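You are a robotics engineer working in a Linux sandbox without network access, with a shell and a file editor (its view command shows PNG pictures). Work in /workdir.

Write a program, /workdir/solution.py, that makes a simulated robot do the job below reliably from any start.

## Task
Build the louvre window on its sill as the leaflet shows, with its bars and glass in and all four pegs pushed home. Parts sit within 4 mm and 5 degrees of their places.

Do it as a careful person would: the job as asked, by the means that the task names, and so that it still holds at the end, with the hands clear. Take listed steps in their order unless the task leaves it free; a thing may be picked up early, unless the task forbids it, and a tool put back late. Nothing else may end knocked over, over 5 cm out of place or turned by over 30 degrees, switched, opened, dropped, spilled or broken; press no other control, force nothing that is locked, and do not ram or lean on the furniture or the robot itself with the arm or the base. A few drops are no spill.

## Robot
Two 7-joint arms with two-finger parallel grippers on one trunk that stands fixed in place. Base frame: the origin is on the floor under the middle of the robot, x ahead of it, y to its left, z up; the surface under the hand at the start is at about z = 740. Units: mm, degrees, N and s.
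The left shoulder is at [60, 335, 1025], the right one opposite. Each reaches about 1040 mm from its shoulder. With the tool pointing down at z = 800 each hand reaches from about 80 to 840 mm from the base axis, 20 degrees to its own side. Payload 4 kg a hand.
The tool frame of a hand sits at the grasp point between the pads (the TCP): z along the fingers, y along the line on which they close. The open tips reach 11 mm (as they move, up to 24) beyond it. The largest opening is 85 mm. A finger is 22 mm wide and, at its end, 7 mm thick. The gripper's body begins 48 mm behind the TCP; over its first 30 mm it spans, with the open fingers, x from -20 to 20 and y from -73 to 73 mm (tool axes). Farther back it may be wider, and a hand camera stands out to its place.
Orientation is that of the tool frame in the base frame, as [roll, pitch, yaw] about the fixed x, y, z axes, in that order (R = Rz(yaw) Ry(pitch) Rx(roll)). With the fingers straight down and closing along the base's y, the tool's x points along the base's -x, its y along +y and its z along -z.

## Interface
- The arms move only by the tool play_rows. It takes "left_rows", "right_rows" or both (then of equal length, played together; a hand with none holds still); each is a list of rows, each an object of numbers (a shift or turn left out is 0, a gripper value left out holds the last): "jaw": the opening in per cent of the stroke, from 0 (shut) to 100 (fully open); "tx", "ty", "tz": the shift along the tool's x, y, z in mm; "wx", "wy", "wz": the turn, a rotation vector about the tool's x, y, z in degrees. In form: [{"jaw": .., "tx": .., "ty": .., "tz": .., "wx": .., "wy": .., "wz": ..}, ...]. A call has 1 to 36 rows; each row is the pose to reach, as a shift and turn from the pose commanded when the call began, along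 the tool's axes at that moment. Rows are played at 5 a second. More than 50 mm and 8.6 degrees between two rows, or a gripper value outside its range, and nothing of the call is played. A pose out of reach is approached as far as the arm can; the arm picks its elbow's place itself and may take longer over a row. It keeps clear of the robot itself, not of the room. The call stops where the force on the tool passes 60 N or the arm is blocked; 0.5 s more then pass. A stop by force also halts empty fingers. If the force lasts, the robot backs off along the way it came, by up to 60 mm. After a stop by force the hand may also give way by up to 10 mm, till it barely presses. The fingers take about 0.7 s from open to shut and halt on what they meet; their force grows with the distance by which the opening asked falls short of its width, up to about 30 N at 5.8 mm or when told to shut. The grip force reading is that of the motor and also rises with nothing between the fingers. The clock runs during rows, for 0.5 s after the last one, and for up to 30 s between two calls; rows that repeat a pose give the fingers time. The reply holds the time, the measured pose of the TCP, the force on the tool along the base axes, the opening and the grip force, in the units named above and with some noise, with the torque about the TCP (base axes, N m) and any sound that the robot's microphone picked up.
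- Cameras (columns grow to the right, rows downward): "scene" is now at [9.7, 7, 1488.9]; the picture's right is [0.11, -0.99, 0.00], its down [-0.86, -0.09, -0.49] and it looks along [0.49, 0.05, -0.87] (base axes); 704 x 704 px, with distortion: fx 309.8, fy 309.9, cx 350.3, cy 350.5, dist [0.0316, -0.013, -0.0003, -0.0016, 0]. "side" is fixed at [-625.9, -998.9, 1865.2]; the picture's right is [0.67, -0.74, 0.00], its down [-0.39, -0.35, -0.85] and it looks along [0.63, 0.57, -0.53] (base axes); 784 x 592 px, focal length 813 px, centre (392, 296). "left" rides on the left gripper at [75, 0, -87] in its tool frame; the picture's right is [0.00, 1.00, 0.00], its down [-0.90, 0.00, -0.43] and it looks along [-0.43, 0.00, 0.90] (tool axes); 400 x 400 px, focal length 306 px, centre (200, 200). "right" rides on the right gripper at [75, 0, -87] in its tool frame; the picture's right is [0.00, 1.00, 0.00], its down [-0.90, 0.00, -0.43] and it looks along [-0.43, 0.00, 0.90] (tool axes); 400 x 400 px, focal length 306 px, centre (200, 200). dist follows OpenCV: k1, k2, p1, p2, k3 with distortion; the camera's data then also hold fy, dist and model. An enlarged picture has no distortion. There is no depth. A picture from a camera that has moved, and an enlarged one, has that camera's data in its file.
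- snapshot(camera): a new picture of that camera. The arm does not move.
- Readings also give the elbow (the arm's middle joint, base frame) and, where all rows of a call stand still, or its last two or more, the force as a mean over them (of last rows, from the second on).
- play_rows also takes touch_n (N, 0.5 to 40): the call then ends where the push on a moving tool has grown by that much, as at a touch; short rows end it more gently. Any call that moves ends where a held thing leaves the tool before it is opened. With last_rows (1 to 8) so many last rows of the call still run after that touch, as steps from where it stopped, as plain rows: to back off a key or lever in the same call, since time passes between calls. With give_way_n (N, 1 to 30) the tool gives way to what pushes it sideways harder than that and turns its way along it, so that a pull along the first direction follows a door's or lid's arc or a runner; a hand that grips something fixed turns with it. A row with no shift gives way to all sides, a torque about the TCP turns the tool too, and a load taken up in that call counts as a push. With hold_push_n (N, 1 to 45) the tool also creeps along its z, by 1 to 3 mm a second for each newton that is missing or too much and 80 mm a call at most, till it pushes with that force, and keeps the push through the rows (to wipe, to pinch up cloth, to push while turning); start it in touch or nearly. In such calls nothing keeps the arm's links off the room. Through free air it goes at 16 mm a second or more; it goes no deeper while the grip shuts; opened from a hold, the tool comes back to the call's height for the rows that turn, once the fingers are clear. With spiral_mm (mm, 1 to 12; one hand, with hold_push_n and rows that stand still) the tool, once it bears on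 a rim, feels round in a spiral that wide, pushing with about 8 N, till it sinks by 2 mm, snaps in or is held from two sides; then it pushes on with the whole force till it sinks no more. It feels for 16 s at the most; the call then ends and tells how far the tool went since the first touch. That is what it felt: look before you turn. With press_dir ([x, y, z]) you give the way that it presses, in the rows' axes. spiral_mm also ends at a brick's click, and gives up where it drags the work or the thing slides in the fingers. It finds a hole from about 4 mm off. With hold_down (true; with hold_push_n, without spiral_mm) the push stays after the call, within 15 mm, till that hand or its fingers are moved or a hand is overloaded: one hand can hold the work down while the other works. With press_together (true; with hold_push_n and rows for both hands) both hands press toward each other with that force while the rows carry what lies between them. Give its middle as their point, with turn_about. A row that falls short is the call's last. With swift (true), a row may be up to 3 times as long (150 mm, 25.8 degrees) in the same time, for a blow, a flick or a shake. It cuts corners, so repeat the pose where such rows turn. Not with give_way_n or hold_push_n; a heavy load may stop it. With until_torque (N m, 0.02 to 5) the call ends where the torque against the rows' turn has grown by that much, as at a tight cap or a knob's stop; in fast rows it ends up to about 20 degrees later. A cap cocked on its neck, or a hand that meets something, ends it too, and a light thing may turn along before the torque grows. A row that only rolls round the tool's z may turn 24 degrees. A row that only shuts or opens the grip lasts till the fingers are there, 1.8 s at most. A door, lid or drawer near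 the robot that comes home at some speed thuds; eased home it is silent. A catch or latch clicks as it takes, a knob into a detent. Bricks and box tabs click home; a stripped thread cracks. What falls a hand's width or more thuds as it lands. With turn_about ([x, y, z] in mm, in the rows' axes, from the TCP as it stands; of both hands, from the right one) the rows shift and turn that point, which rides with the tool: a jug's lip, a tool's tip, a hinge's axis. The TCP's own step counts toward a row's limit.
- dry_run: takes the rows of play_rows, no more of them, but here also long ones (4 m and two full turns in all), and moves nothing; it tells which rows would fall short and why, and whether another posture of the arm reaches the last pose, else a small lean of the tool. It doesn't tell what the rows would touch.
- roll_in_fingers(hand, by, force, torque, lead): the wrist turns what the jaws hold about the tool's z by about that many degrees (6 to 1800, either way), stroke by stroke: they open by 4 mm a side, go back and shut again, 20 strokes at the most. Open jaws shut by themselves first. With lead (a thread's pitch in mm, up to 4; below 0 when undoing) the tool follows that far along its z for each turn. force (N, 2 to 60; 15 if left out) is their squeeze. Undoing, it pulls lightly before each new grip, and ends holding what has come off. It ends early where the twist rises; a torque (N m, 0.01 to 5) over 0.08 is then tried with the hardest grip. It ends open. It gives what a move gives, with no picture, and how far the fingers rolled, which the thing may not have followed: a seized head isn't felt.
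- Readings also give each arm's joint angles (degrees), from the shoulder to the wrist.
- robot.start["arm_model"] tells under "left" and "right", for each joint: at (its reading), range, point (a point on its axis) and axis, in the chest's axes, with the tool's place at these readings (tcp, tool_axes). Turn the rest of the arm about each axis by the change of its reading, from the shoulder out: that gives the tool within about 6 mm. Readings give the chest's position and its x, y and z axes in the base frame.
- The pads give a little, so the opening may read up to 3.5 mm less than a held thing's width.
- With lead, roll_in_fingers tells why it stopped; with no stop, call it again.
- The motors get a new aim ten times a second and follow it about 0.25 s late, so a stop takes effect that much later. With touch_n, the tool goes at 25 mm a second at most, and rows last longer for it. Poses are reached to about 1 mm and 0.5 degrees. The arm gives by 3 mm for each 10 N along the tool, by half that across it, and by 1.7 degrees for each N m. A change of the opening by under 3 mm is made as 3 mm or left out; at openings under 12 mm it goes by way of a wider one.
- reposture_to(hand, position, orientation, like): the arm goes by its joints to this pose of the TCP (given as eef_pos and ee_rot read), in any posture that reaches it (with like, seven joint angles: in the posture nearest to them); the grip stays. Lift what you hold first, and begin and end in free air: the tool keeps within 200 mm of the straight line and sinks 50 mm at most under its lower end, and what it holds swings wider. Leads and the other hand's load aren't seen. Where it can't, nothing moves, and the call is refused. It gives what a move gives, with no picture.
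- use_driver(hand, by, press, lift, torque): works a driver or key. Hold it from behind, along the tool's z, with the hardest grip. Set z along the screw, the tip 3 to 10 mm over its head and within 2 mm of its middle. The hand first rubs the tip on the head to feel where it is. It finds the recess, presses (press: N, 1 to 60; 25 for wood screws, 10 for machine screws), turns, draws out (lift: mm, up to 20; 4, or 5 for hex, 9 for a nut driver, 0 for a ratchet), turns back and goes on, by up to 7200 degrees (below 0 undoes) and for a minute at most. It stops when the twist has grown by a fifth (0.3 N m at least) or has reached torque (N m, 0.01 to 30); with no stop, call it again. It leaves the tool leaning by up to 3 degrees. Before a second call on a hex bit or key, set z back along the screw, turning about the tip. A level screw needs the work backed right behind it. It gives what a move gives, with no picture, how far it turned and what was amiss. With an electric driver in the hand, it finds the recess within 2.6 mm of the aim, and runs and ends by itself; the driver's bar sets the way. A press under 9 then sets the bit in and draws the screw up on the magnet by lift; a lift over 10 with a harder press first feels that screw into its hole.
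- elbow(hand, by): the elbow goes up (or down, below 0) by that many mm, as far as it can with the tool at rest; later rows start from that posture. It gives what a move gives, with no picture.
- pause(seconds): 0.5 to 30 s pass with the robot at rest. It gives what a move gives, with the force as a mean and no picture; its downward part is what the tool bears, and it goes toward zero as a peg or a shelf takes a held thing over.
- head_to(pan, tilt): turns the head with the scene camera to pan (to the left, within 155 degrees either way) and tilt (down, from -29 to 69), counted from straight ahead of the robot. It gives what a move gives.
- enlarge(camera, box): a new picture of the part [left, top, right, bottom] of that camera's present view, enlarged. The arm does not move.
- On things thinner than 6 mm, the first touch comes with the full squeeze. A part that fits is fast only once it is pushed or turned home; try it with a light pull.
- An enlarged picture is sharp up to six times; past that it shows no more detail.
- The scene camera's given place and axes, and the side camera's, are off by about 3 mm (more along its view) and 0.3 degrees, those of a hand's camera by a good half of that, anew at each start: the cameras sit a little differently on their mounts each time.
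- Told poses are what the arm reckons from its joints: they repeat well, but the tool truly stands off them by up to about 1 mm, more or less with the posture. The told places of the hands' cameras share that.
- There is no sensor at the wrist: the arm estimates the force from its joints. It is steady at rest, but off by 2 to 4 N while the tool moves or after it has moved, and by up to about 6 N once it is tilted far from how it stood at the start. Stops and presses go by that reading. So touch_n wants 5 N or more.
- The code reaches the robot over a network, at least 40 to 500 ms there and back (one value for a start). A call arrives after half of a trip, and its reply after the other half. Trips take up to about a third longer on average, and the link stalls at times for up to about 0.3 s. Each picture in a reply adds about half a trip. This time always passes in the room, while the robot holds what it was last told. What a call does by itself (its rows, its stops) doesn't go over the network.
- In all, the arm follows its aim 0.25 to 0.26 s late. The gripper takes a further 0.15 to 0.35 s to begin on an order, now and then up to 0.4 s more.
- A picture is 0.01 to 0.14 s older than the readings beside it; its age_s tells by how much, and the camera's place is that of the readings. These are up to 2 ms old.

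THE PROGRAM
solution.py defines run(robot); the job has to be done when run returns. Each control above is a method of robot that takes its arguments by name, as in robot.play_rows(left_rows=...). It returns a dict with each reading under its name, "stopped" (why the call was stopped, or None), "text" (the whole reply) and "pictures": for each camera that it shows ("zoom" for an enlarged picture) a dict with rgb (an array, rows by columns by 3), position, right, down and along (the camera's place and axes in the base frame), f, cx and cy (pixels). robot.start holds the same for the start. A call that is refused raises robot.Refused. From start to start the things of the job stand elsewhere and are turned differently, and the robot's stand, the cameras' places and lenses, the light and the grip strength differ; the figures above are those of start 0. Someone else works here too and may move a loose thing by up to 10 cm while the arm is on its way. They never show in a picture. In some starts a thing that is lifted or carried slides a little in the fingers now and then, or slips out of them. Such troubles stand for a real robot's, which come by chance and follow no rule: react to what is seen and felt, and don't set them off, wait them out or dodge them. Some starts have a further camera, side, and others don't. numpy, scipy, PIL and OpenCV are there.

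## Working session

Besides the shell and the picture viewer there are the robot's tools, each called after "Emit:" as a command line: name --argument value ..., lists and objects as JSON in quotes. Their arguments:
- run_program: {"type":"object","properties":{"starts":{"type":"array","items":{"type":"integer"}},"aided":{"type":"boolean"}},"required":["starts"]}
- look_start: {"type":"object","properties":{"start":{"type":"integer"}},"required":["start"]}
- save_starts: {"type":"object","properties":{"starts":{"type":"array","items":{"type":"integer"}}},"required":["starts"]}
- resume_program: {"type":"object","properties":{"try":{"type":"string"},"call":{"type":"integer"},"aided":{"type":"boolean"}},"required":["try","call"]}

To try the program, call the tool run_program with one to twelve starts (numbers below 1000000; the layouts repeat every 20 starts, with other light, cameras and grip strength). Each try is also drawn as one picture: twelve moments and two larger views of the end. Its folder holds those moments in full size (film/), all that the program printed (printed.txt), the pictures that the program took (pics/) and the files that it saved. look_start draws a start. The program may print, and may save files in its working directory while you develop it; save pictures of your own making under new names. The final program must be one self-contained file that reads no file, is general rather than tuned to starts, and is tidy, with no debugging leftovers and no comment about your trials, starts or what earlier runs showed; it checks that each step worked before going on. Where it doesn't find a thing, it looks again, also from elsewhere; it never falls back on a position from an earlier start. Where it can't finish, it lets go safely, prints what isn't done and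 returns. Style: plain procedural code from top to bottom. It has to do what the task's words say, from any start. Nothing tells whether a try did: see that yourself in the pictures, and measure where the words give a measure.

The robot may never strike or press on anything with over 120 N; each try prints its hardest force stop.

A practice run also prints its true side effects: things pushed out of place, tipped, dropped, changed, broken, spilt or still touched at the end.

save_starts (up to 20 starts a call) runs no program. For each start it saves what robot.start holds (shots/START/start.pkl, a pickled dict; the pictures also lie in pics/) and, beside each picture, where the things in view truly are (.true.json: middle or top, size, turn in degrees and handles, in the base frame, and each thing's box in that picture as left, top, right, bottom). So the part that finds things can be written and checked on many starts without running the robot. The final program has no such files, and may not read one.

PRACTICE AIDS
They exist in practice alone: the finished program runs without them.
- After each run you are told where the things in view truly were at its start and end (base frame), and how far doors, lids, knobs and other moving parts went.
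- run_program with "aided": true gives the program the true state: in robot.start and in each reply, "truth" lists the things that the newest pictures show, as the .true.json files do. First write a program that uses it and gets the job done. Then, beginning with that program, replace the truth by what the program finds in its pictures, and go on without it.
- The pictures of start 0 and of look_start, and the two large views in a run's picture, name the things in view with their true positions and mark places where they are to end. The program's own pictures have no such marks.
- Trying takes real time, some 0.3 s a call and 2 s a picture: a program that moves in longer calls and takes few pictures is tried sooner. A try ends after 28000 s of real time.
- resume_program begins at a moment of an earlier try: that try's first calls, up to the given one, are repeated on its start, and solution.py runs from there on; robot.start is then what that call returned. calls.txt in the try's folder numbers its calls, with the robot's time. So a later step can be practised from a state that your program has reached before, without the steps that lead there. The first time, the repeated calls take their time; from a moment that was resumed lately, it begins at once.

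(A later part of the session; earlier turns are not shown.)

```bash
cd /workdir; cat build.sh; wc -l dev/*.py; cat dev/10_head.py dev/20_vision.py
```

```text
#!/bin/bash
# build.sh [pickle-to-resume-from] [extra file] -> dev solution ; build.sh final -> tidy solution
cd /workdir
if [ "$1" = final ]; then cat dev/[1-9]0_*.py | grep -v '#D$' | sed 's/#F //' > solution.py
else (cat dev/[1-9]0_*.py dev/dbg.py; echo "RESUME='$1'"; [ -n "$2" ] && cat $2) > solution.py; fi
python -m py_compile solution.py && wc -l solution.py && python -m pyflakes solution.py 2>/dev/null
   238 dev/10_head.py
   316 dev/20_vision.py
   235 dev/30_motion.py
   144 dev/40_find.py
   152 dev/50_handle.py
   217 dev/60_steps.py
   342 dev/70_recover.py
    59 dev/80_job.py
    18 dev/90_run.py
    47 dev/base0.py
     5 dev/cases.py
    80 dev/dbg.py
    11 dev/fuse.py
    50 dev/ik.py
     7 dev/lay.py
    74 dev/off.py
    27 dev/t1.py
    22 dev/t10.py
    14 dev/t11.py
    30 dev/t12.py
    51 dev/t13.py
    12 dev/t14.py
    16 dev/t15.py
    15 dev/t16.py
    47 dev/t2.py
    13 dev/t20.py
    34 dev/t21.py
    11 dev/t22.py
    37 dev/t3.py
    18 dev/t4.py
    10 dev/t5.py
    30 dev/t6.py
    13 dev/t7.py
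     8 dev/t8.py
    16 dev/t9.py
    65 dev/tools.py
    13 dev/up.py
  2497 total
"""Builds the louvre window: bars, jambs, sill pegs, glass blades, head rail, head pegs.

Every part has an outline model that is fitted to the edges in the pictures: where it
lies, again in the fingers just before it goes in, and once more where it ends.
Poses are 4 x 4 matrices in the base frame, in mm. The sill's frame has its origin in the
middle of its top, x away from the robot, y along the sill and z up.
"""
import itertools

import cv2
import numpy as np
from scipy.spatial.transform import Rotation

TABLE = 740.0
CLEAR = 1090.0                      # an empty hand at this height passes over everything
UP = np.array([0.0, 0.0, 1.0])
HANDS = ("left", "right")
SIDE = {"left": 1, "right": -1}
SHOULDER = {"left": np.array([60.0, 335.0, 1025.0]), "right": np.array([60.0, -335.0, 1025.0])}
PARKED = [-50.0, 21.0, -61.0, 66.0, 19.0, 103.0, 144.0]     # the joints of an arm with its elbow out
WRIST = 309.5                       # from the grasp point back to the wrist

FRAME_X = -33.0                     # the plane of the jambs and the head rail, on the sill
JAMB_Y = 139.0
BAR_X, BAR_PITCH = -13.0, 44.0
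BAR_LENGTH, BAR_DEPTH = 254.0, 30.0
JAMB_HEIGHT, TENON = 210.0, 29.0
CLIP_LEAN, CLIP_PITCH, CLIP_DEPTH = 30.0, 66.0, 63.5
PEG_HEAD, PEG_SHAFT, PEG_ROOM = 16.0, 50.0, 105.0
ROLLS = (0, -10, 10, -19, 19, -27, 27)  # how far the hand may be rolled about a peg

# Slack: how far a thing may be off, along and about its own axes (mm, degrees).
ON_TABLE = (10, 10, 0, 0, 0, 5)
IN_FINGERS = (4, 1, 5, 0.7, 3, 0.7)
LENS = (1, 1, 1, 0.1, 0.1, 0.1)
IN_SEAT = {"bar": (0, 0, 0, 1.8, 1.8, 0), "jamb": (1, 1, 12, 1, 1, 1), "peg": (4, 1.5, 1, 0, 0, 0),
           "glass blade": (4, 3, 0, 0, 2, 1), "head rail": (5, 4, 16, 2, 1, 1)}

GAMMA = 1.8
# Colours, as log(red / green) and log(blue / green) beyond those of the table.
TINT = {"wood": (0.95, -0.3), "beech": (0.48, -0.13), "glass": (0.1, 0.19), "pane": (0.0, 0.15), "iron": (0.28, 0.12)}

job = {}                            # the robot, its last readings, its cameras and the parts


class Trouble(Exception):
    """A step that did not work, and may be tried again."""


class Lost(Exception):
    """A part that cannot be got back."""


# ---------------------------------------------------------------- geometry

def shift(x=0.0, y=0.0, z=0.0):
    pose = np.eye(4)
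    pose[:3, 3] = x, y, z
    return pose


def turn(axis, degrees):
    pose = np.eye(4)
    pose[:3, :3] = Rotation.from_euler(axis, degrees, degrees=True).as_matrix()
    return pose


def from_twist(twist):
    """The pose for a shift (mm) and a rotation vector (degrees)."""
    pose = shift(*twist[:3])
    pose[:3, :3] = Rotation.from_rotvec(twist[3:], degrees=True).as_matrix()
    return pose


def between(start, end):
    """The shift and rotation vector that lead from start to end, in the axes of start."""
    step = inverse(start) @ end
    return np.r_[step[:3, 3], Rotation.from_matrix(step[:3, :3]).as_rotvec(degrees=True)]


def inverse(pose):
    return np.linalg.inv(pose)


def apply(pose, points):
    return np.asarray(points, float) @ pose[:3, :3].T + pose[:3, 3]


def norm(vector):
    return np.linalg.norm(vector, axis=-1)


def yaw_of(pose):
    return np.degrees(np.arctan2(pose[1, 0], pose[0, 0]))


def level(pose):
    """The pose with its place and heading, stood upright."""
    return shift(*pose[:3, 3]) @ turn("z", yaw_of(pose))


def pointing(lean=0.0, spin=0.0):
    """A tool that points down, spun about its axis, its fingers leaning ahead."""
    return turn("y", -lean) @ turn("z", spin) @ turn("y", 180)


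# ---------------------------------------------------------------- models of the parts
# A model has solid boxes that hide what lies behind them, sharp edges (points with
# their directions), round pieces whose outline depends on the view, and spots of colour.

def box(low, high, pose=np.eye(4)):
    low, high = np.array(low, float), np.array(high, float)
    return pose @ shift(*(low + high) / 2), np.abs(high - low) / 2


def line(a, b, step=3.0):
    a, b = np.array(a, float), np.array(b, float)
    count = max(1, int(norm(b - a) / step))
    points = a + np.outer((np.arange(count) + 0.5) / count, b - a)
    return np.hstack([points, np.tile((b - a) / norm(b - a), (count, 1))])


def box_edges(solid, step=3.0):
    pose, half = solid
    edges = []
    for axis in range(3):
        for a, b in ((1, 1), (1, -1), (-1, 1), (-1, -1)):
            ends = np.roll([[-1, a, b], [1, a, b]], axis, axis=1) * half
            edges.append(line(*apply(pose, ends), step))
    return np.vstack(edges)


def rectangle(pose, half_x, half_y, step=2.0):
    corners = apply(pose, [(-half_x, -half_y, 0), (half_x, -half_y, 0), (half_x, half_y, 0), (-half_x, half_y, 0)])
    return np.vstack([line(corners[i - 1], corners[i], step) for i in range(4)])


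def ring(pose, radius, count=20):
    angle = np.arange(count) * 2 * np.pi / count
    cos, sin, zero = np.cos(angle), np.sin(angle), np.zeros(count)
    return np.hstack([apply(pose, radius * np.c_[cos, sin, zero]), np.c_[-sin, cos, zero] @ pose[:3, :3].T])


def turned_piece(pose, profile):
    """Points on a round piece; profile lists (z, radius)."""
    return np.vstack([ring(pose @ shift(z=z), radius, 32)[:, :3] for z, radius in profile])


def model(solids, edges=(), rounds=(), spots=(), tint=None):
    return {"solids": solids, "edges": np.vstack([np.zeros((0, 6)), *edges]), "rounds": rounds,
            "spots": np.vstack([np.zeros((0, 6)), *spots])[:, :3], "tint": tint}


def beam_model(depth, length, height, middle, mortise, bar_radius, peg_z):
    """The sill or the head rail; the origin is in the middle of its top."""
    solid = box((-depth / 2, -length / 2, -height), (depth / 2, length / 2, 0))
    edges = [box_edges(solid, 5.0)] + [ring(shift(-depth / 2, y, peg_z) @ turn("y", 90), 4.5, 32) for y in (-JAMB_Y, JAMB_Y)]
    for z in (0, -height):
        edges += [rectangle(shift(middle, y, z), mortise[0] / 2, mortise[1] / 2) for y in (-JAMB_Y, JAMB_Y)]
        edges += [ring(shift(middle + BAR_X - FRAME_X, k * BAR_PITCH, z), bar_radius, 14) for k in range(-2, 3)]
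    spots = [rectangle(np.eye(4), depth / 2 - 5, length / 2 - 8, 25.0)]
    return model([solid], edges, spots=spots, tint="wood")


def clip_frame(index):
    """A clip's floor in the jamb's frame: z runs out of its mouth, x across it."""
    return shift(6.8, 0, 7.2 + CLIP_PITCH * index) @ turn("y", -CLIP_LEAN)


def jamb_model(side):
    """The left (side 1) or right (-1) jamb; the origin is in the middle of its lower shoulder."""
    top = JAMB_HEIGHT + TENON
    solids = [box((-29, -14, 0), (29, 14, JAMB_HEIGHT)),
              box((-9, -14, JAMB_HEIGHT), (9, 14, top - 4)), box((-9, -14, 4 - TENON), (9, 14, 0))]
    solids += [box((-6.4, -14 * side, -3), (6.4, -27.4 * side, CLIP_DEPTH), clip_frame(k)) for k in range(3)]
    edges = [box_edges(solid, step) for solid, step in zip(solids, (4, 2, 2, 5, 5, 5))]
    edges += [rectangle(shift(z=z), 6, 11) for z in (top, -TENON)]
    edges += [ring(shift(-9, 0, z) @ turn("y", 90), 5.0) for z in (JAMB_HEIGHT + 15, -15)]
    spots = [line((-24, 8 * side, 10), (-24, 8 * side, JAMB_HEIGHT - 10), 15), line((0, 0, JAMB_HEIGHT), (0, 0, top - 4))]
    return model(solids, edges, spots=spots, tint="wood")


def bar_model():
    """The origin is at the foot."""
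    profile = [(0, 2), (5, 5), (BAR_LENGTH - 5, 5), (BAR_LENGTH, 2)]
    return model([box((-3.6, -3.6, 3), (3.6, 3.6, BAR_LENGTH - 3))], rounds=[turned_piece(np.eye(4), profile)])


def peg_model():
    """The origin is under the head; x runs along the shaft."""
    head = turned_piece(turn("y", 90), [(-PEG_HEAD, 6.2), (0.5 - PEG_HEAD, 7.2), (1.5 - PEG_HEAD, 7.7), (-1, 7.7), (0, 7)])
    shaft = turned_piece(turn("y", 90), [(0, 4.1), (PEG_SHAFT - 6, 4.1), (PEG_SHAFT, 2.5)])
    solids = [box((-PEG_HEAD, -5.4, -5.4), (0, 5.4, 5.4)), box((0, -2.9, -2.9), (PEG_SHAFT - 4, 2.9, 2.9))]
    return model(solids, rounds=[head, shaft])


def blade_model():
    """The origin is in the middle of the lower edge; y runs along the blade."""
    solid = box((-2.5, -123, 0), (2.5, 123, 76))
    edges = [rectangle(shift(z=76), 2.5, 123, 4.0)]
    edges += [rectangle(shift(0, y, 38) @ turn("x", 90), 2.5, 38) for y in (-123, 123)]
    edges += [line((-2.5, y, 76), (2.5, y, 76), 0.6) for y in (-123, 123)]
    return model([solid], edges, spots=[line((0, -122, 76), (0, 122, 76), 6)], tint="glass")


def block_model(length, width, height):
    """A beech holder; the origin is in the middle of its top."""
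    solid = box((-length / 2, -width / 2, -height), (length / 2, width / 2, 0))
    spots = [rectangle(np.eye(4), length / 2 - 6, width / 2 - 6, 15.0)]
    return model([solid], [box_edges(solid)], spots=spots, tint="beech")


# For each kind of part: the hand that fits it, that tool's pose in the part's frame, and the width gripped.
GRIPS = {"bar": ("right", shift(z=BAR_LENGTH - 12) @ pointing(22), 10),
         "jamb": ("left", shift(z=JAMB_HEIGHT + 7) @ pointing(18), 28),
         "peg": ("right", shift(-19, 0, 12) @ pointing(14), 15),
         "glass blade": ("left", shift(z=64) @ pointing(0, 90), 5),
         "head rail": ("left", shift(z=-6) @ turn("x", -12) @ pointing(0, 90), 58)}


def new_part(name, shape, pose, holder=None):
    """A thing of the job. One that has a holder goes where that goes, and is given in its frame."""
    part = {"name": name, "model": shape, "holder": holder, "pose": holder["pose"] @ pose if holder else pose,
            "home": False, "astray": False}
    job["parts"].append(part)
    return part


def contents(holder):
    return [part for part in job["parts"] if part["holder"] is holder]


def relocate(thing, pose, apart=()):
    """Notes a thing's new pose, and with it those of what it holds, but for the parts listed."""
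    for part in contents(thing):
        if not any(part is other for other in apart):
            part["pose"] = pose @ inverse(thing["pose"]) @ part["pose"]
    thing["pose"] = pose

# ---------------------------------------------------------------- pictures

def lens_pose(camera):
    """Where a camera is told to be now."""
    return job["scene"]["told"] if camera == "scene" else tool_pose(camera) @ job[camera]["on_tool"]


def told_pose(picture):
    pose = shift(*picture["position"])
    pose[:3, :3] = Rotation.from_matrix(np.c_[picture["right"], picture["down"], picture["along"]]).as_matrix()
    return pose


def develop(rgb):
    """Linear light, in which edges lie true, and log brightness, in which shadows matter little."""
    rgb = rgb.astype(np.float32)
    shade = np.log(cv2.GaussianBlur(rgb, (0, 0), 1.0) + 12)
    slopes = [cv2.Sobel(shade, cv2.CV_32F, *way) / 8 for way in ((1, 0), (0, 1))]
    return {"light": cv2.GaussianBlur((rgb + 12) ** GAMMA, (0, 0), 0.8), "size": len(rgb), "slopes": slopes,
            "tints": shade[..., ::2] - shade[..., 1:2],
            "grain": max(0.002, float(np.median(norm(slopes[0][::3, ::3]))))}


def set_up_cameras():
    for camera in ("scene",) + HANDS:
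        picture = job["last"]["pictures"][camera]
        job[camera] = {"told": told_pose(picture), "f": picture["f"], "size": picture["rgb"].shape[0],
                       "centre": np.array([picture["cx"], picture["cy"]]), "mount": np.eye(4)}
        if camera in HANDS:
            tool = tool_pose(camera)
            job[camera].update(pose=tool, model=model([]), trail=[], on_tool=inverse(tool) @ told_pose(picture))


def hand_solids(tool, opening):
    """Rough boxes round a hand: six for its fingers, then its body and its camera."""
    half, tip = opening / 2, finger_reach(opening)
    fingers = [box((-wide, side * half, tip - back), (wide, side * (half + thick), tip - front), tool)
               for wide, thick, front, back in ((11.5, 8, 0, 22), (14, 16, 22, 42), (18, 36, 42, 104)) for side in (-1, 1)]
    return fingers + [box((-46, -46, -350), (46, 46, -80), tool), box((-21, -45 - half, -80), (21, 45 + half, -47), tool),
                      box((20, -20, -140), (100, 20, -80), tool), box((0, -48, -185), (85, 48, -140), tool)]


def arm_solids(hand, own_camera):
    """Rough boxes round an arm, to know what it hides."""
    tool = tool_pose(hand)
    solids = hand_solids(tool, job["last"][hand + "_width"])[:6 if own_camera else None]
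    if not own_camera:
        elbow = np.array(job["last"][hand + "_elbow"])
        for end in (SHOULDER[hand], apply(tool, (0, 0, -310))):
            link = shift(*elbow)
            link[:3, :3] = Rotation.align_vectors([end - elbow], [(0, 0, 1)])[0].as_matrix()
            solids.append(box((-50, -50, -50), (50, 50, norm(end - elbow) + 50), link))
    return solids


def look(camera, points=None, margin=15.0):
    """A picture, enlarged round the given points as far as that shows more."""
    lens = job[camera]
    size, low = lens["size"], np.zeros(2)
    if points is not None:
        seen = apply(inverse(lens_pose(camera) @ lens["mount"]), np.atleast_2d(points))
        depth = np.maximum(seen[:, 2:], 20.0)
        pixels, pad = lens["centre"] + lens["f"] * seen[:, :2] / depth, margin * lens["f"] / depth
        first, last = np.clip((pixels - pad).min(0), 0, size), np.clip((pixels + pad).max(0), 0, size)
        size = np.clip((last - first).max(), size / 6, size)
        low = np.clip((first + last - size) / 2, 0, lens["size"] - size)
    picture = job["robot"].enlarge(camera=camera, box=[float(v) for v in (*low, *(low + size))])["pictures"]["zoom"]
    view = {"camera": camera, "told": told_pose(picture), "f": picture["f"], **develop(picture["rgb"]),
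            "centre": np.array([picture["cx"], picture["cy"]]),
            "arms": [solid for hand in HANDS for solid in arm_solids(hand, hand == camera)]}
    view["pose"] = view["told"] @ lens["mount"]
    if "table" not in lens:
        colours = view["tints"].reshape(-1, 2)
        lens["table"] = np.median(colours[colours[:, 0] < np.percentile(colours[:, 0], 8) + 0.1], axis=0)
    return view


def project(view, points):
    seen = apply(inverse(view["pose"]), points)
    return view["centre"] + view["f"] * seen[..., :2] / np.maximum(seen[..., 2:], 1.0)


def sample(image, pixels):
    pixels = (pixels - 0.5).astype(np.float32)
    return cv2.remap(image, pixels[..., 0], pixels[..., 1], cv2.INTER_LINEAR, borderMode=cv2.BORDER_REPLICATE)


def hidden(points, eye, solids):
    """Which points lie in or behind one of the boxes."""
    covered = np.zeros(len(points), bool)
    for pose, half in solids:
        start = (points - pose[:3, 3]) @ pose[:3, :3]
        ray = (eye - pose[:3, 3]) @ pose[:3, :3] - start + 1e-9
        near, far = (-half + 0.05 - start) / ray, (half - 0.05 - start) / ray
        enter, leave = np.minimum(near, far).max(1), np.maximum(near, far).min(1)
        covered |= (enter < leave) & (leave > 0) & (enter < 1)
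    return covered


def solids_of(part):
    return [(part["pose"] @ pose, half) for pose, half in part["model"]["solids"]]


def members(thing):
    """A hand or a rack that has no model of its own is known by what it holds."""
    return [thing] if thing["model"]["solids"] else contents(thing)


def corners(thing):
    signs = np.array(np.meshgrid(*[(-1, 1)] * 3)).reshape(3, -1).T
    return np.vstack([apply(pose, signs * half) for part in members(thing) for pose, half in solids_of(part)])


def outline(view, thing, alone=False):
    """The edges that the view should show, in the thing's frame.

    For a thing taken alone, only itself and its contents count as hiding them.
    """
    others = [thing] + contents(thing) if alone else job["parts"]
    cover = [solid for part in others if part["model"]["tint"] != "glass" for solid in solids_of(part)]
    found = [np.zeros((0, 6))]
    for part in members(thing):
        edges = [part["model"]["edges"]]
        for cloud in part["model"]["rounds"]:
            pixels = project(view, apply(part["pose"], cloud)).astype(np.float32)
            hull = cloud[cv2.convexHull(pixels, returnPoints=False)[:, 0]]
            edges += [line(hull[i - 1], hull[i], 2.5) for i in range(len(hull))]
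        edges = np.vstack(edges)
        if not alone:
            pixels = project(view, apply(part["pose"], edges[:, :3]))
            edges = edges[((pixels > 4) & (pixels < view["size"] - 4)).all(1)]
        solids = cover + solids_of(part) + ([] if alone else view["arms"])
        edges = edges[~hidden(apply(part["pose"], edges[:, :3]), view["pose"][:3, 3], solids)]
        seat = inverse(thing["pose"]) @ part["pose"]
        found.append(np.c_[apply(seat, edges[:, :3]), edges[:, 3:] @ seat[:3, :3].T])
    return np.vstack(found)


def match_edges(view, part, reach):
    """Looks to both sides of the part's outline for the picture's edges, reach mm far.

    Gives the outline's points in the part's frame, the way in space that each is measured
    along, and how far that way the picture's edge lies (nan where there is none).
    """
    edges = outline(view, part)
    if len(edges) == 0:
        return np.zeros((0, 3)), np.zeros((0, 3)), np.zeros(0)
    points = apply(part["pose"], edges[:, :3])
    pixels = project(view, points)
    along = project(view, points + 0.1 * edges[:, 3:] @ part["pose"][:3, :3].T) - pixels
    along /= norm(along)[:, None] + 1e-9
    across = np.c_[-along[:, 1], along[:, 0]]
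    seen = apply(inverse(view["pose"]), points)
    scale = view["f"] / seen[:, 2]
    width = max(reach * np.median(scale), 2.0)
    steps = np.arange(-np.ceil(width) - 1, np.ceil(width) + 1.1, 0.5)
    grid = pixels[:, None] + steps[None, :, None] * across[:, None]
    profile = sum(sample(view["light"], grid + k * along[:, None]) for k in (-2, 0, 2))
    profile /= GAMMA * np.exp(np.log(profile).mean(1, keepdims=True))
    slope, steps = norm(profile[:, 2:] - profile[:, :-2]), steps[1:-1]
    before, peak, after = slope[:, :-2], slope[:, 1:-1], slope[:, 2:]
    merit = np.sqrt(peak) * ((peak >= before) & (peak > after) & (peak > 3 * view["grain"]))
    merit *= np.exp(-(steps[1:-1] / width) ** 2)
    best = np.arange(len(points)), merit.argmax(1)
    bend = np.minimum(before[best] - 2 * peak[best] + after[best], -1e-9)
    offset = steps[1:-1][best[1]] + 0.25 * (before[best] - after[best]) / bend
    way = np.c_[across, -(across * seen[:, :2]).sum(1) / seen[:, 2]] @ view["pose"][:3, :3].T
    return edges[:, :3], way, np.where(merit[best] > 0, offset / scale, np.nan)


def support(views, *parts):
    """The share of the parts' visible outline that has an edge in the pictures. Glare blurs that of glass."""
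    tolerance = 1.5 if members(parts[0])[0]["model"]["tint"] == "glass" else 0.8
    offsets = np.concatenate([match_edges(view, part, 1.25 * tolerance)[2] for view in views for part in parts])
    return np.sum(np.abs(offsets) < tolerance) / max(len(offsets), 20)


def fit(views, free, reach=3.0, mounts=None, expected=None):
    """Moves parts until their outlines lie on the pictures' edges.

    free lists (part, slack), the slack being how far it may be off its present (or expected)
    pose along and about its own axes. mounts gives a slack to cameras. Gives their fitted mounts.
    """
    mounts = mounts or {}
    seats = {view["camera"]: inverse(view["told"]) @ view["pose"] for view in views}
    nodes = [part for part, _ in free] + [{"pose": seats[camera]} for camera in mounts]
    slack = np.concatenate([np.array(s, float) for s in [s for _, s in free] + list(mounts.values())]) + 1e-4
    priors = (expected or [part["pose"] for part, _ in free]) + [job[camera]["mount"] for camera in mounts]
    column = {camera: 6 * (len(free) + i) for i, camera in enumerate(mounts)}
    for reach in np.geomspace(reach, 1.0, 6):
        rows, offsets = [], []
        for view in views:
            for i, (part, _) in enumerate(free):
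                points, way, offset = match_edges(view, part, reach)
                found = np.isfinite(offset)
                points, way = points[found], way[found]
                row = np.zeros((len(points), len(slack)))
                local = way @ part["pose"][:3, :3]
                row[:, 6 * i:6 * i + 6] = np.c_[local, np.radians(np.cross(points, local))]
                if view["camera"] in mounts:
                    seen, local = apply(inverse(view["pose"]) @ part["pose"], points), way @ view["pose"][:3, :3]
                    first = column[view["camera"]]
                    row[:, first:first + 6] = -np.c_[local, np.radians(np.cross(seen, local))]
                rows.append(row)
                offsets.append(offset[found])
        rows, offsets = np.vstack(rows), np.concatenate(offsets)
        drift = np.concatenate([between(prior, node["pose"]) for prior, node in zip(priors, nodes)])
        step = np.zeros(len(slack))
        for spread in reach * np.array([1, 0.5, 0.3, 0.25, 0.25]):
            weighted = rows.T / (1 + ((offsets - rows @ step) / spread) ** 2) ** 2
            step = np.linalg.solve(weighted @ rows + np.diag(slack ** -2), weighted @ offsets - drift / slack ** 2)
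        for node, twist in zip(nodes, step.reshape(-1, 6)):
            relocate(node, node["pose"] @ from_twist(twist), apart=nodes)
        for view in views:
            if view["camera"] in mounts:
                view["pose"] = view["told"] @ nodes[column[view["camera"]] // 6]["pose"]
    return {camera: nodes[first // 6]["pose"] for camera, first in column.items()}


def edge_distances(view):
    """For eight directions, each pixel's distance from the nearest edge of that direction."""
    if "distances" not in view:
        dx, dy = view["slopes"]
        strongest = np.argmax(dx ** 2 + dy ** 2, axis=2)[..., None]
        dx, dy = (np.take_along_axis(slope, strongest, 2)[..., 0] for slope in (dx, dy))
        counts = [np.clip(slope * 20 / view["grain"], -30000, 30000).astype(np.int16) for slope in (dx, dy)]
        edges = cv2.Canny(*counts, 50, 100, L2gradient=True) > 0
        direction = np.arctan2(dy, dx) * 8 / np.pi
        maps = [~(edges & (np.abs((direction - k) % 8 - 4) < 0.9)) for k in range(8)]
        view["distances"] = np.stack([cv2.distanceTransform(m.astype(np.uint8), cv2.DIST_L2, 3) for m in maps])
    return view["distances"]


def rate_poses(view, pose, edges, spots, twists, grain, weights=None):
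    """How well the edges and the spots of colour would match the view at each twist from the pose."""
    seen_from = inverse(view["pose"]) @ pose
    turns = (seen_from[:3, :3] @ Rotation.from_rotvec(twists[:, 3:], degrees=True).as_matrix()).astype(np.float32)
    origins = apply(seen_from, twists[:, :3]).astype(np.float32)[:, :, None]

    def place(points):
        seen = turns @ points.T.astype(np.float32) + origins
        scale = np.float32(view["f"]) / np.maximum(seen[:, 2], 1)
        u, v = seen[:, 0] * scale + np.float32(view["centre"][0]), seen[:, 1] * scale + np.float32(view["centre"][1])
        inside = (u > 0) & (v > 0) & (u < view["size"]) & (v < view["size"])
        return u, v, (v.astype(int) * inside, u.astype(int) * inside), inside, scale

    u, v, pixel, inside, scale = place(edges[:, :3])
    u2, v2 = place(edges[:, :3] + edges[:, 3:])[:2]
    direction = np.rint(np.arctan2(v2 - v, u2 - u) * (8 / np.pi)).astype(int) % 8
    distance = edge_distances(view)[(direction, *pixel)] / (grain * scale + 1)
    rating = np.average(np.maximum(1 - distance, 0) * inside, 1, weights)
    for tint, points in spots.items():
        _, _, pixel, inside, _ = place(points)
        rating *= 0.2 + 0.8 * (likeness(view, tint)[pixel] * inside).mean(1)
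    return rating


def likeness(view, tint):
    """How much each pixel has that colour, from 0 to 1."""
    if tint not in view:
        off = view["tints"] - job[view["camera"]]["table"] - TINT[tint]
        view[tint] = np.exp(-(norm(off) / (0.1 + 0.25 * norm(TINT[tint]))) ** 4)
        if tint == "iron":
            view[tint] *= view["light"][..., 1] < np.median(view["light"][..., 1])
    return view[tint]


def search(views, thing, span):
    """Moves the thing to its best match within span, along and about its own axes."""
    random, span = np.random.default_rng(0), np.array(span, float)
    wide = span[:3].max() > 30
    shown = [(view, outline(view, thing, alone=wide)) for view in views]
    shown = [(view, random.permutation(edges)[:160], len(edges)) for view, edges in shown if len(edges) > 5]
    if not shown:
        return
    spots = {}
    if wide and members(thing)[0]["model"]["tint"]:
        points = [apply(inverse(thing["pose"]) @ part["pose"], part["model"]["spots"]) for part in members(thing)]
        spots[members(thing)[0]["model"]["tint"]] = random.permutation(np.vstack(points))[:40]
    points = np.vstack([edges for _, edges, _ in shown])[:, :3]
    levers = np.r_[1, 1, 1, [np.radians(norm(np.delete(points, axis, 1)).max()) for axis in range(3)]]
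    twists = random.uniform(-span, span, (40000 if wide else 3000, 6))
    twists[0] = 0
    for grain in (12, 6, 3, 1.5) if wide else (5, 2.5, 1.2):
        rating = sum(count * np.concatenate([rate_poses(view, thing["pose"], edges, spots, twists[i:i + 4000], grain)
                                             for i in range(0, len(twists), 4000)]) for view, edges, count in shown)
        best = twists[np.argsort(-rating)[:100]]
        jitter = random.normal(0, grain / 3, (3000, 6)) / levers
        twists = np.clip(np.vstack([best, np.repeat(best, 30, axis=0) + jitter]), -span, span)
    relocate(thing, thing["pose"] @ from_twist(best[0]))


def measure(views, thing, span, slack):
    """Finds a thing's pose within span of where it is expected. Gives the share of its outline that is seen there."""
    expected = thing["pose"]
    search(views, thing, span)
    fit(views, [(thing, slack)], 2.0, expected=[expected])
    return support(views, thing)


def measure_about(views, part, pivot, span, slack):
    """Measures a part, with the span and the slack given along and about the axes of the pivot."""
    holder, part["holder"] = part["holder"], {"pose": pivot, "model": model([])}
    seen = measure(views, part["holder"], span, slack)
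    part["holder"] = holder
    return seen


def align(view, anchor, span):
    """Roughly corrects a view's pose, so that it shows the anchor where that is known to be."""
    pose = anchor["pose"]
    if len(outline(view, anchor)) >= 15:
        search([view], anchor, span)
        view["pose"] = pose @ inverse(anchor["pose"]) @ view["pose"]
        relocate(anchor, pose)
```

```bash
cd /workdir; cat dev/30_motion.py dev/40_find.py
```

```text
# ---------------------------------------------------------------- motion

def tool_pose(hand):
    pose = shift(*job["last"][hand + "_eef_pos"])
    pose[:3, :3] = Rotation.from_euler("xyz", job["last"][hand + "_ee_rot"], degrees=True).as_matrix()
    return pose


def finger_reach(opening):
    """How far the finger tips lie beyond the grasp point."""
    return 24 - 57 * (1 - np.sqrt(1 - (opening / 114 - 0.1) ** 2))


def call(control, **arguments):
    """Works a control of the robot, and makes sure that the hands still hold their parts."""
    reply = getattr(job["robot"], control)(**arguments)
    job["last"] = {**job["last"], **reply}
    for hand in HANDS:
        relocate(job[hand], tool_pose(hand))
        for part in contents(job[hand]):
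            if reply[hand + "_width"] < job[hand]["width"] - 3:
                part.update(holder=None, astray=True)
                set_jaws(hand, job[hand]["width"] + 12)
                raise Trouble("the %s slipped out of the fingers" % part["name"])
    return reply


def path(start, poses, stride):
    """Even steps along straight legs through the poses, with a rest at each corner."""
    steps = []
    for pose in poses:
        twist = between(start, pose)
        count = int(np.ceil(max(norm(twist[:3]) / stride, norm(twist[3:]) / 7.5)))
        steps += [start @ from_twist(twist * (i + 1) / count) for i in range(count)] + [pose]
        start = pose
    return steps


def as_row(start, end):
    return dict(zip(("tx", "ty", "tz", "wx", "wy", "wz"), map(float, between(start, end))))


def play(hand, start, steps, opening=None, **options):
    """Plays the steps as rows. Tells whether they ran to their end."""
    while steps:
        batch, steps = steps[:36], steps[36:]
        rows = [as_row(start, step) for step in batch]
        if opening is not None:
            rows = [{**row, "jaw": float(min(opening / 0.85, 100))} for row in rows]
        reply = call("play_rows", **{hand + "_rows": rows}, **options)
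        if reply["stopped"]:
            call("pause", seconds=0.5)
        if reply["stopped"] or "out of reach" in reply["text"]:
            return False
        start = batch[-1]
    return True


def follow(hand, steps, opening=None):
    """Plays the steps through free air, going on past one that lies a little out of reach. Tells whether it got there."""
    for _ in range(4):
        steps = path(tool_pose(hand), steps[:1], 45.0)[:-2] + steps
        done = play(hand, tool_pose(hand), steps, opening)
        misses = np.array([norm(between(step, tool_pose(hand))) for step in steps])
        job[hand]["trail"] += steps[:misses.argmin() + 1]
        if misses[-1] > 5: note("SHORT", hand, fmt(between(steps[-1], tool_pose(hand))), job["last"][hand + "_joint angles"], DBG["reply"]["text"].count("out of reach"))  #D
        if done or misses.min() > 45 or "out of reach" not in job["last"]["text"]:
            return done
        steps = steps[misses.argmin() + 2:] or steps[-1:]
    return False


def move(hand, *poses, stride=40.0, opening=None):
    """Moves the tool through free air, by way of the poses."""
    if max(strain(hand, pose) for pose in poses) > 12: note("STRAIN", hand, fmt([strain(hand, pose) for pose in poses]))  #D
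    follow(hand, path(tool_pose(hand), poses, stride), opening)
    if norm(between(poses[-1], tool_pose(hand))) > 15:
        raise Trouble("the %s arm did not get where it was sent" % hand)


def settle(hand, goal, point=(0, 0, 0)):
    """Moves the tool to the goal nearby, and a point that rides with it exactly so."""
    move(hand, goal, stride=10.0)
    for _ in range(2):
        miss = apply(goal, point) - apply(tool_pose(hand), point)
        if norm(miss) > 0.6:
            move(hand, shift(*miss) @ tool_pose(hand))


def feel(hand, goal, force, stride=2.0):
    """Moves the tool until it meets something. Tells whether it reached the goal first."""
    return play(hand, tool_pose(hand), path(tool_pose(hand), [goal], stride), touch_n=force)


def wiggle(hand, way, radius):
    """Moves the tool in small circles while it presses lightly along the way."""
    start = tool_pose(hand)
    way = way @ start[:3, :3]
    axes = Rotation.align_vectors([way], [UP])[0].as_matrix()
    circles = [(min(i, 24 - i, 3) / 3 * radius, i * np.pi / 6) for i in range(1, 25)]
    steps = [start @ shift(*axes @ (r * np.cos(angle), r * np.sin(angle), 0)) for r, angle in circles]
    play(hand, start, steps, hold_push_n=6, press_dir=way.tolist())


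def press(way, distance, force):
    """Presses the right hand along the way until it stands firm about distance mm ahead, with that force at most.

    The left hand bears the push. The arms give under it, so after each step they are driven back
    toward their lines, and in the end they are eased off together. What sticks is rocked from side to side.
    """
    def readings(name):
        return np.array([job["last"][hand + name] for hand in HANDS])

    def drive(steps, shares, rocking=0.0):
        aims[:] += steps
        shifts = np.multiply.outer(shares, steps)
        shifts[:, 1] += rocking
        rows = {hand + "_rows": [as_row(tools[i], shift(*step) @ tools[i]) for step in shifts[:, i]] for i, hand in enumerate(HANDS)}
        return not call("play_rows", **rows)["stopped"]

    tools, origins, unloaded = [tool_pose(hand) for hand in HANDS], readings("_eef_pos"), readings("_force")
    phase = np.arange(1, 13) * np.pi / 6
    figure = 5 * np.outer(np.sin(phase), np.cross(UP, way)) + 3 * np.outer(np.sin(2 * phase), UP)
    aims, before = np.zeros((2, 3)), 0.0
    for _ in range(50):
        gone, load = readings("_eef_pos") - origins, readings("_force") - unloaded
        depth = (gone[1] - gone[0]) @ way
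        note("press", fmt(gone), fmt(aims - gone), fmt(load), job["last"]["left_ee_rot"], job["last"]["right_ee_rot"])  #D
        if norm(load).max() > force * (1 if depth < distance else 0.75) or norm(aims - gone).max() > 36 or depth > distance + 8:
            break
        across = 0.15 * load - 0.5 * gone
        along = [-1.5 * gone[0] @ way, 2.2 + np.clip(depth - before, 0, 2)]
        stuck = depth - before < 0.7 and norm(load[1]) > 20
        before = depth
        if not drive(across + np.outer(along - across @ way, way), *((np.ones(12), figure) if stuck else ([0.7, 1],))):
            return
    drive(readings("_eef_pos") - origins - aims, np.r_[1:9, 8] / 8)
    note("eased", "%.1f of %.1f" % (depth, distance), fmt(readings("_eef_pos") - origins), fmt(readings("_force") - unloaded), job["last"]["right_joint angles"])  #D


def set_jaws(hand, opening):
    """Opens or shuts the fingers to that many mm, and gives their opening."""
    call("play_rows", **{hand + "_rows": [{"jaw": float(min(opening / 0.85, 100))}] * 2})
    return job["last"][hand + "_width"]


def raised(pose, by):
    return shift(z=by) @ pose


def backed(tool, by):
    """The tool's pose, drawn back upward in the plane between its fingers."""
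    way = UP - tool[:3, 1] * tool[2, 1]
    return shift(*way * by / norm(way)) @ tool


def strain(hand, pose):
    """How far the arm would be stretched or folded beyond its easy reach."""
    reach = norm(apply(pose, (0, 0, -WRIST)) - SHOULDER[hand])
    return max(255 - reach, reach - 680, 0)


def aloft(hand, pose, height):
    """The tool's pose, raised to that height. Unless it bears a large part, it is tipped as its reach requires."""
    pose = raised(pose, max(height - pose[2, 3], 0))
    if any(part["name"] != "peg" for part in contents(job[hand])):
        return pose
    tipped = [pose @ turn("y", angle) for angle in (0, 15, -15, 30, -30)]
    tipped += [shift(*pose[:3, 3]) @ turn("y", -angle) @ shift(*-pose[:3, 3]) @ pose for angle in (10, 20, 30)]
    tipped += [pose @ turn("y", angle) for angle in (45, -45)]
    return min(tipped, key=lambda tool: strain(hand, tool) + 999 * (tool[2, 2] > -0.45))


def wrist_turn(hand, tools, near=20.0):
    """About how far the last joint is turned at each pose of the tool, and the tool's spin that goes with that."""
    x, y, _ = (tools[..., :3, 3] - SHOULDER[hand]).T
    heading = np.degrees(np.arctan2(y, x))
    spin = np.degrees(np.arctan2(-tools[..., 1, 0] - tools[..., 0, 1], tools[..., 1, 1] - tools[..., 0, 0]))
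    joint = (PARKED[6] - SIDE[hand] * (spin - heading) - near + 180) % 360 - 180 + near
    return joint, heading + SIDE[hand] * (PARKED[6] - joint)


def turning(hand, start, end):
    """Poses from start to end, which turn the hand the way round that its last joint can go."""
    spins = wrist_turn(hand, start, 10 + job["last"][hand + "_joint angles"][6] / 3.5)[1], wrist_turn(hand, end)[1]
    ends = [np.r_[between(np.eye(4), pose @ inverse(pointing(0, spin))), spin] for pose, spin in zip((start, end), spins)]
    return [from_twist(step[:6]) @ pointing(0, step[6]) for step in np.linspace(*ends, 2 + int(np.ptp(spins) / 120))]


def route(hand, goal, height=CLEAR):
    """The poses that lead up and over everything on the table, to above the goal."""
    return turning(hand, aloft(hand, tool_pose(hand), height), aloft(hand, goal, height))


def travel(hand, goal, opening=None, height=CLEAR):
    twist = between(tool_pose(hand), goal)
    near = norm(tool_pose(hand)[:2, 3] - goal[:2, 3]) < 15 and norm(twist[3:]) < 10
    move(hand, *([] if near else route(hand, goal, height)), goal, opening=opening)


def can_follow(hand, poses):
    rows = [as_row(tool_pose(hand), pose) for pose in poses]
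    return "short" not in job["robot"].dry_run(**{hand + "_rows": rows})["text"]


def descend(hand, goal):
    """Comes down the last of the way to the goal, feeling for what may be in between."""
    if not feel(hand, goal, 10, stride=5.0):
        raise Trouble("something is in the way of the %s hand" % hand)


def parking(hand):
    return shift(450, 410 * SIDE[hand], 1180) @ pointing(0, 30 * SIDE[hand])


def park():
    """Puts the empty hands out of the way, their elbows out of the head's view."""
    for hand, side in SIDE.items():
        if contents(job[hand]):
            continue
        goal = parking(hand)
        try:
            if norm(between(tool_pose(hand), goal)) > 10:
                travel(hand, goal)
        except Trouble:
            if tool_pose(hand)[2, 3] < CLEAR + 40:
                raise
        if np.abs(np.subtract(job["last"][hand + "_joint angles"], PARKED)).max() > 35:
            note("reposture", hand, job["last"][hand + "_joint angles"], job["last"][hand + "_elbow"])  #D
            try:
                call("reposture_to", hand=hand, position=goal[:3, 3].tolist(), orientation=[180.0, 0.0, side * -150.0], like=PARKED)
            except job["robot"].Refused as refusal:
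                print("The %s arm keeps its posture: %s" % (hand, refusal))
            note("    ->", job["last"][hand + "_joint angles"], job["last"][hand + "_elbow"], pp(tool_pose(hand)))  #D

# ---------------------------------------------------------------- finding things

def spot(views, thing, span=(8, 8, 0, 0, 0, 3)):
    """Fits a thing that stands on the table to the views. Tells whether it is there; if not, it keeps its pose."""
    before = thing["pose"]
    there = measure(views, thing, span, ON_TABLE) > 0.55
    note("spot", thing["name"], [v["id"] for v in views], pp(thing["pose"]), fmt(between(before, thing["pose"])), "%.2f" % support(views, thing))  #D
    if not there:
        draw(views, [thing])  #D
        relocate(thing, before)
    return there


def find(thing):
    """Searches the table round a thing with the head's camera and, failing that, with a free hand's."""
    span = (200, 170, 0, 0, 0, 45)
    park()
    region = [corners(thing) + (x, y, 0) for x in (-span[0], span[0]) for y in (-span[1], span[1])]
    if spot([look("scene", np.vstack(region))], thing, span):
        spot([look("scene", corners(thing), 30)], thing)
        return
    x, y = thing["pose"][:2, 3]
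    hand, side = ("left", 1) if y > 0 else ("right", -1)
    for ahead in () if contents(job[hand]) else (0, -100, 100):
        travel(hand, shift(x + ahead - 100, y, 1170) @ pointing(0, 15 * side))
        if spot([look(hand)], thing, span):
            return
    raise Trouble("cannot find the " + thing["name"])


def survey():
    """Finds the sill, the rail and the holders of the other parts, each on its side of the table."""
    sill = new_part("sill", beam_model(124, 370, 40, FRAME_X, (18.8, 28.8), 5.25, -15), shift(550, 30, TABLE + 40))
    rail = new_part("head rail", beam_model(58, 350, 32, 0, (19.6, 29.6), 6.4, -16), shift(450, 30, TABLE + 32))
    rack = new_part("bar rack", block_model(220, 80, 40), shift(520, -220, TABLE + 40))
    block = new_part("peg block", block_model(55, 128, 37), shift(520, -340, TABLE + 37))
    stand = new_part("jamb stand", block_model(220, 80, 40), shift(520, 300, TABLE + 40))
    crate = new_part("rack of glass", model([]), shift(550, 450, TABLE + 10))
    job.update(sill=sill, rail=rail, rack=rack, block=block, stand=stand)
    job["bars"] = [new_part("bar", bar_model(), shift(42 * k, 0, -32), rack) for k in range(-2, 3)]
    job["jambs"] = [new_part("jamb", jamb_model(side), shift(-60 * side), stand) for side in (1, -1)]
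    job["blades"] = [new_part("glass blade", blade_model(), shift(0, y) @ turn("z", 90), crate) for y in (-36, 0, 36)]
    job["pegs"] = [new_part("peg", peg_model(), shift(-27.5, y, -14), block) for y in (-48, -16, 16, 48)]
    things = [sill, rail, rack, block, stand]
    for thing in things:
        find(thing)
    calibrate(things)
    find(crate)


def calibrate(things):
    """Fits the cameras' mounts, so that all their views agree on the things on the table."""
    sill, rail = things[:2]
    for _ in range(3):
        close = []
        middle = (sill["pose"][:3, 3] + rail["pose"][:3, 3]) / 2
        for hand, side in (("right", -1), ("left", 1)):
            close.append(look(hand))
            for yaw, back, aside, lean in ((-15, 30, 80, 0), (15, 120, 0, 15), (75, 40, 30, 0)):
                move(hand, shift(middle[0] - back, middle[1] + side * aside, CLEAR) @ turn("z", side * yaw) @ pointing(lean))
                close.append(look(hand))
            park()
        far = [look("scene", np.vstack([corners(thing) for thing in group]), 30) for group in (things[:2], things[2:4], things[4:])]
        if fit_mounts(close, far, things):
            return
        for thing in things:
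            find(thing)
    raise Trouble("the cameras do not agree on where the things are")


def fit_mounts(close, far, things):
    """Places the things by the hands' views, and the head's camera by the things. Tells whether the views then agree."""
    free = [(thing, ON_TABLE) for thing in things]
    slack = {hand: (2, 2, 2, 0.2, 0.2, 0.2) for hand in HANDS}
    for thing in things:
        search(close, thing, (25, 25, 0, 0, 0, 2))
    fit(close, free, 6.0, slack)
    align(far[0], things[0], (25, 25, 0, 0, 0, 2))
    for view in far:
        view["pose"] = far[0]["pose"]
    for reach in (5.0, 2.0):
        mounts = fit(close + far, free, reach, {"scene": (3, 3, 6, 0.3, 0.3, 0.3), **slack})
    agreement = [support(views, thing) for views in (close[:4], close[4:], far) for thing in things[:2]]
    for camera, mount in mounts.items(): note("mount", camera, pp(mount))  #D
    for thing in things: note(thing["name"], pp(thing["pose"]), fmt([support([v], thing) for v in close + far], 2))  #D
    note("agreement", fmt(agreement, 2))  #D
    if min(agreement) > 0.7:
        for camera, mount in mounts.items():
            job[camera]["mount"] = mount
    return min(agreement) > 0.7


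def window_corners():
    """The corners of the room that the window and its pegs take up."""
    return apply(job["sill"]["pose"], [(x, y, z) for x, z in ((62, 0), (-122, -40), (FRAME_X, 245)) for y in (-185, 185)])


def view_window():
    """A picture of the window with the arms out of the way; the sill and a head rail on it are fitted to it."""
    sill, rail = job["sill"], job["rail"]
    for _ in range(2):
        park()
        views = [look("scene", window_corners(), 20)]
        if spot(views, sill):
            if rail["home"]:
                measure(views, rail, (4, 4, 2, 1, 1, 1), (2, 2, 0.3, 0.3, 0.3, 0.5))
            return views
        find(sill)
    raise Trouble("cannot see the sill")


def seat_of(part):
    """Where a part belongs, on the sill or the head rail as that stands now."""
    return part["beam"]["pose"] @ part["seat"]


def inspect(views, part):
    """Looks for a part in its seat, where it then counts as held by the sill. Tells whether it is home."""
    before, guesses, found = part["pose"], [(0, IN_SEAT[part["name"]])], []
    if part["name"] == "peg":
        guesses += [(out, (4, 2.5, 1, 0, 0, 10)) for out in range(42, 0, -7)]
    for out, play in guesses:
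        part["pose"] = seat_of(part) @ shift(-out)
        found.append((measure_about(views, part, seat_of(part), play, np.array(play) / 2 + 0.3), part["pose"]))
        if found[-1][0] > 0.95:
            break
    seen, part["pose"] = max(found, key=lambda result: result[0])
    off = between(seat_of(part), part["pose"])
    note("inspect", part["name"], views[0]["id"], fmt(off), fmt([f[0] for f in found], 2)); draw(views, [job["sill"], part])  #D
    if seen > (0.85 if part["name"] == "peg" else 0.6):
        part.update(holder=job["sill"], astray=False, home=max(abs(off[0]), abs(off[1]) - 1, off[2]) < 2.5)
    else:
        part.update(holder=None, astray=True, home=False, pose=before)
    return part["home"]


def find_rail():
    """Finds the head rail where it lies flat, on the table or on the stand of the jambs."""
    rail = job["rail"]
    height = rail["pose"][2, 3] - TABLE
    rail.update(pose=raised(level(rail["pose"]), (72 if height > 52 else 32) - height), astray=True)
    find(rail)
    rail["astray"] = False
```

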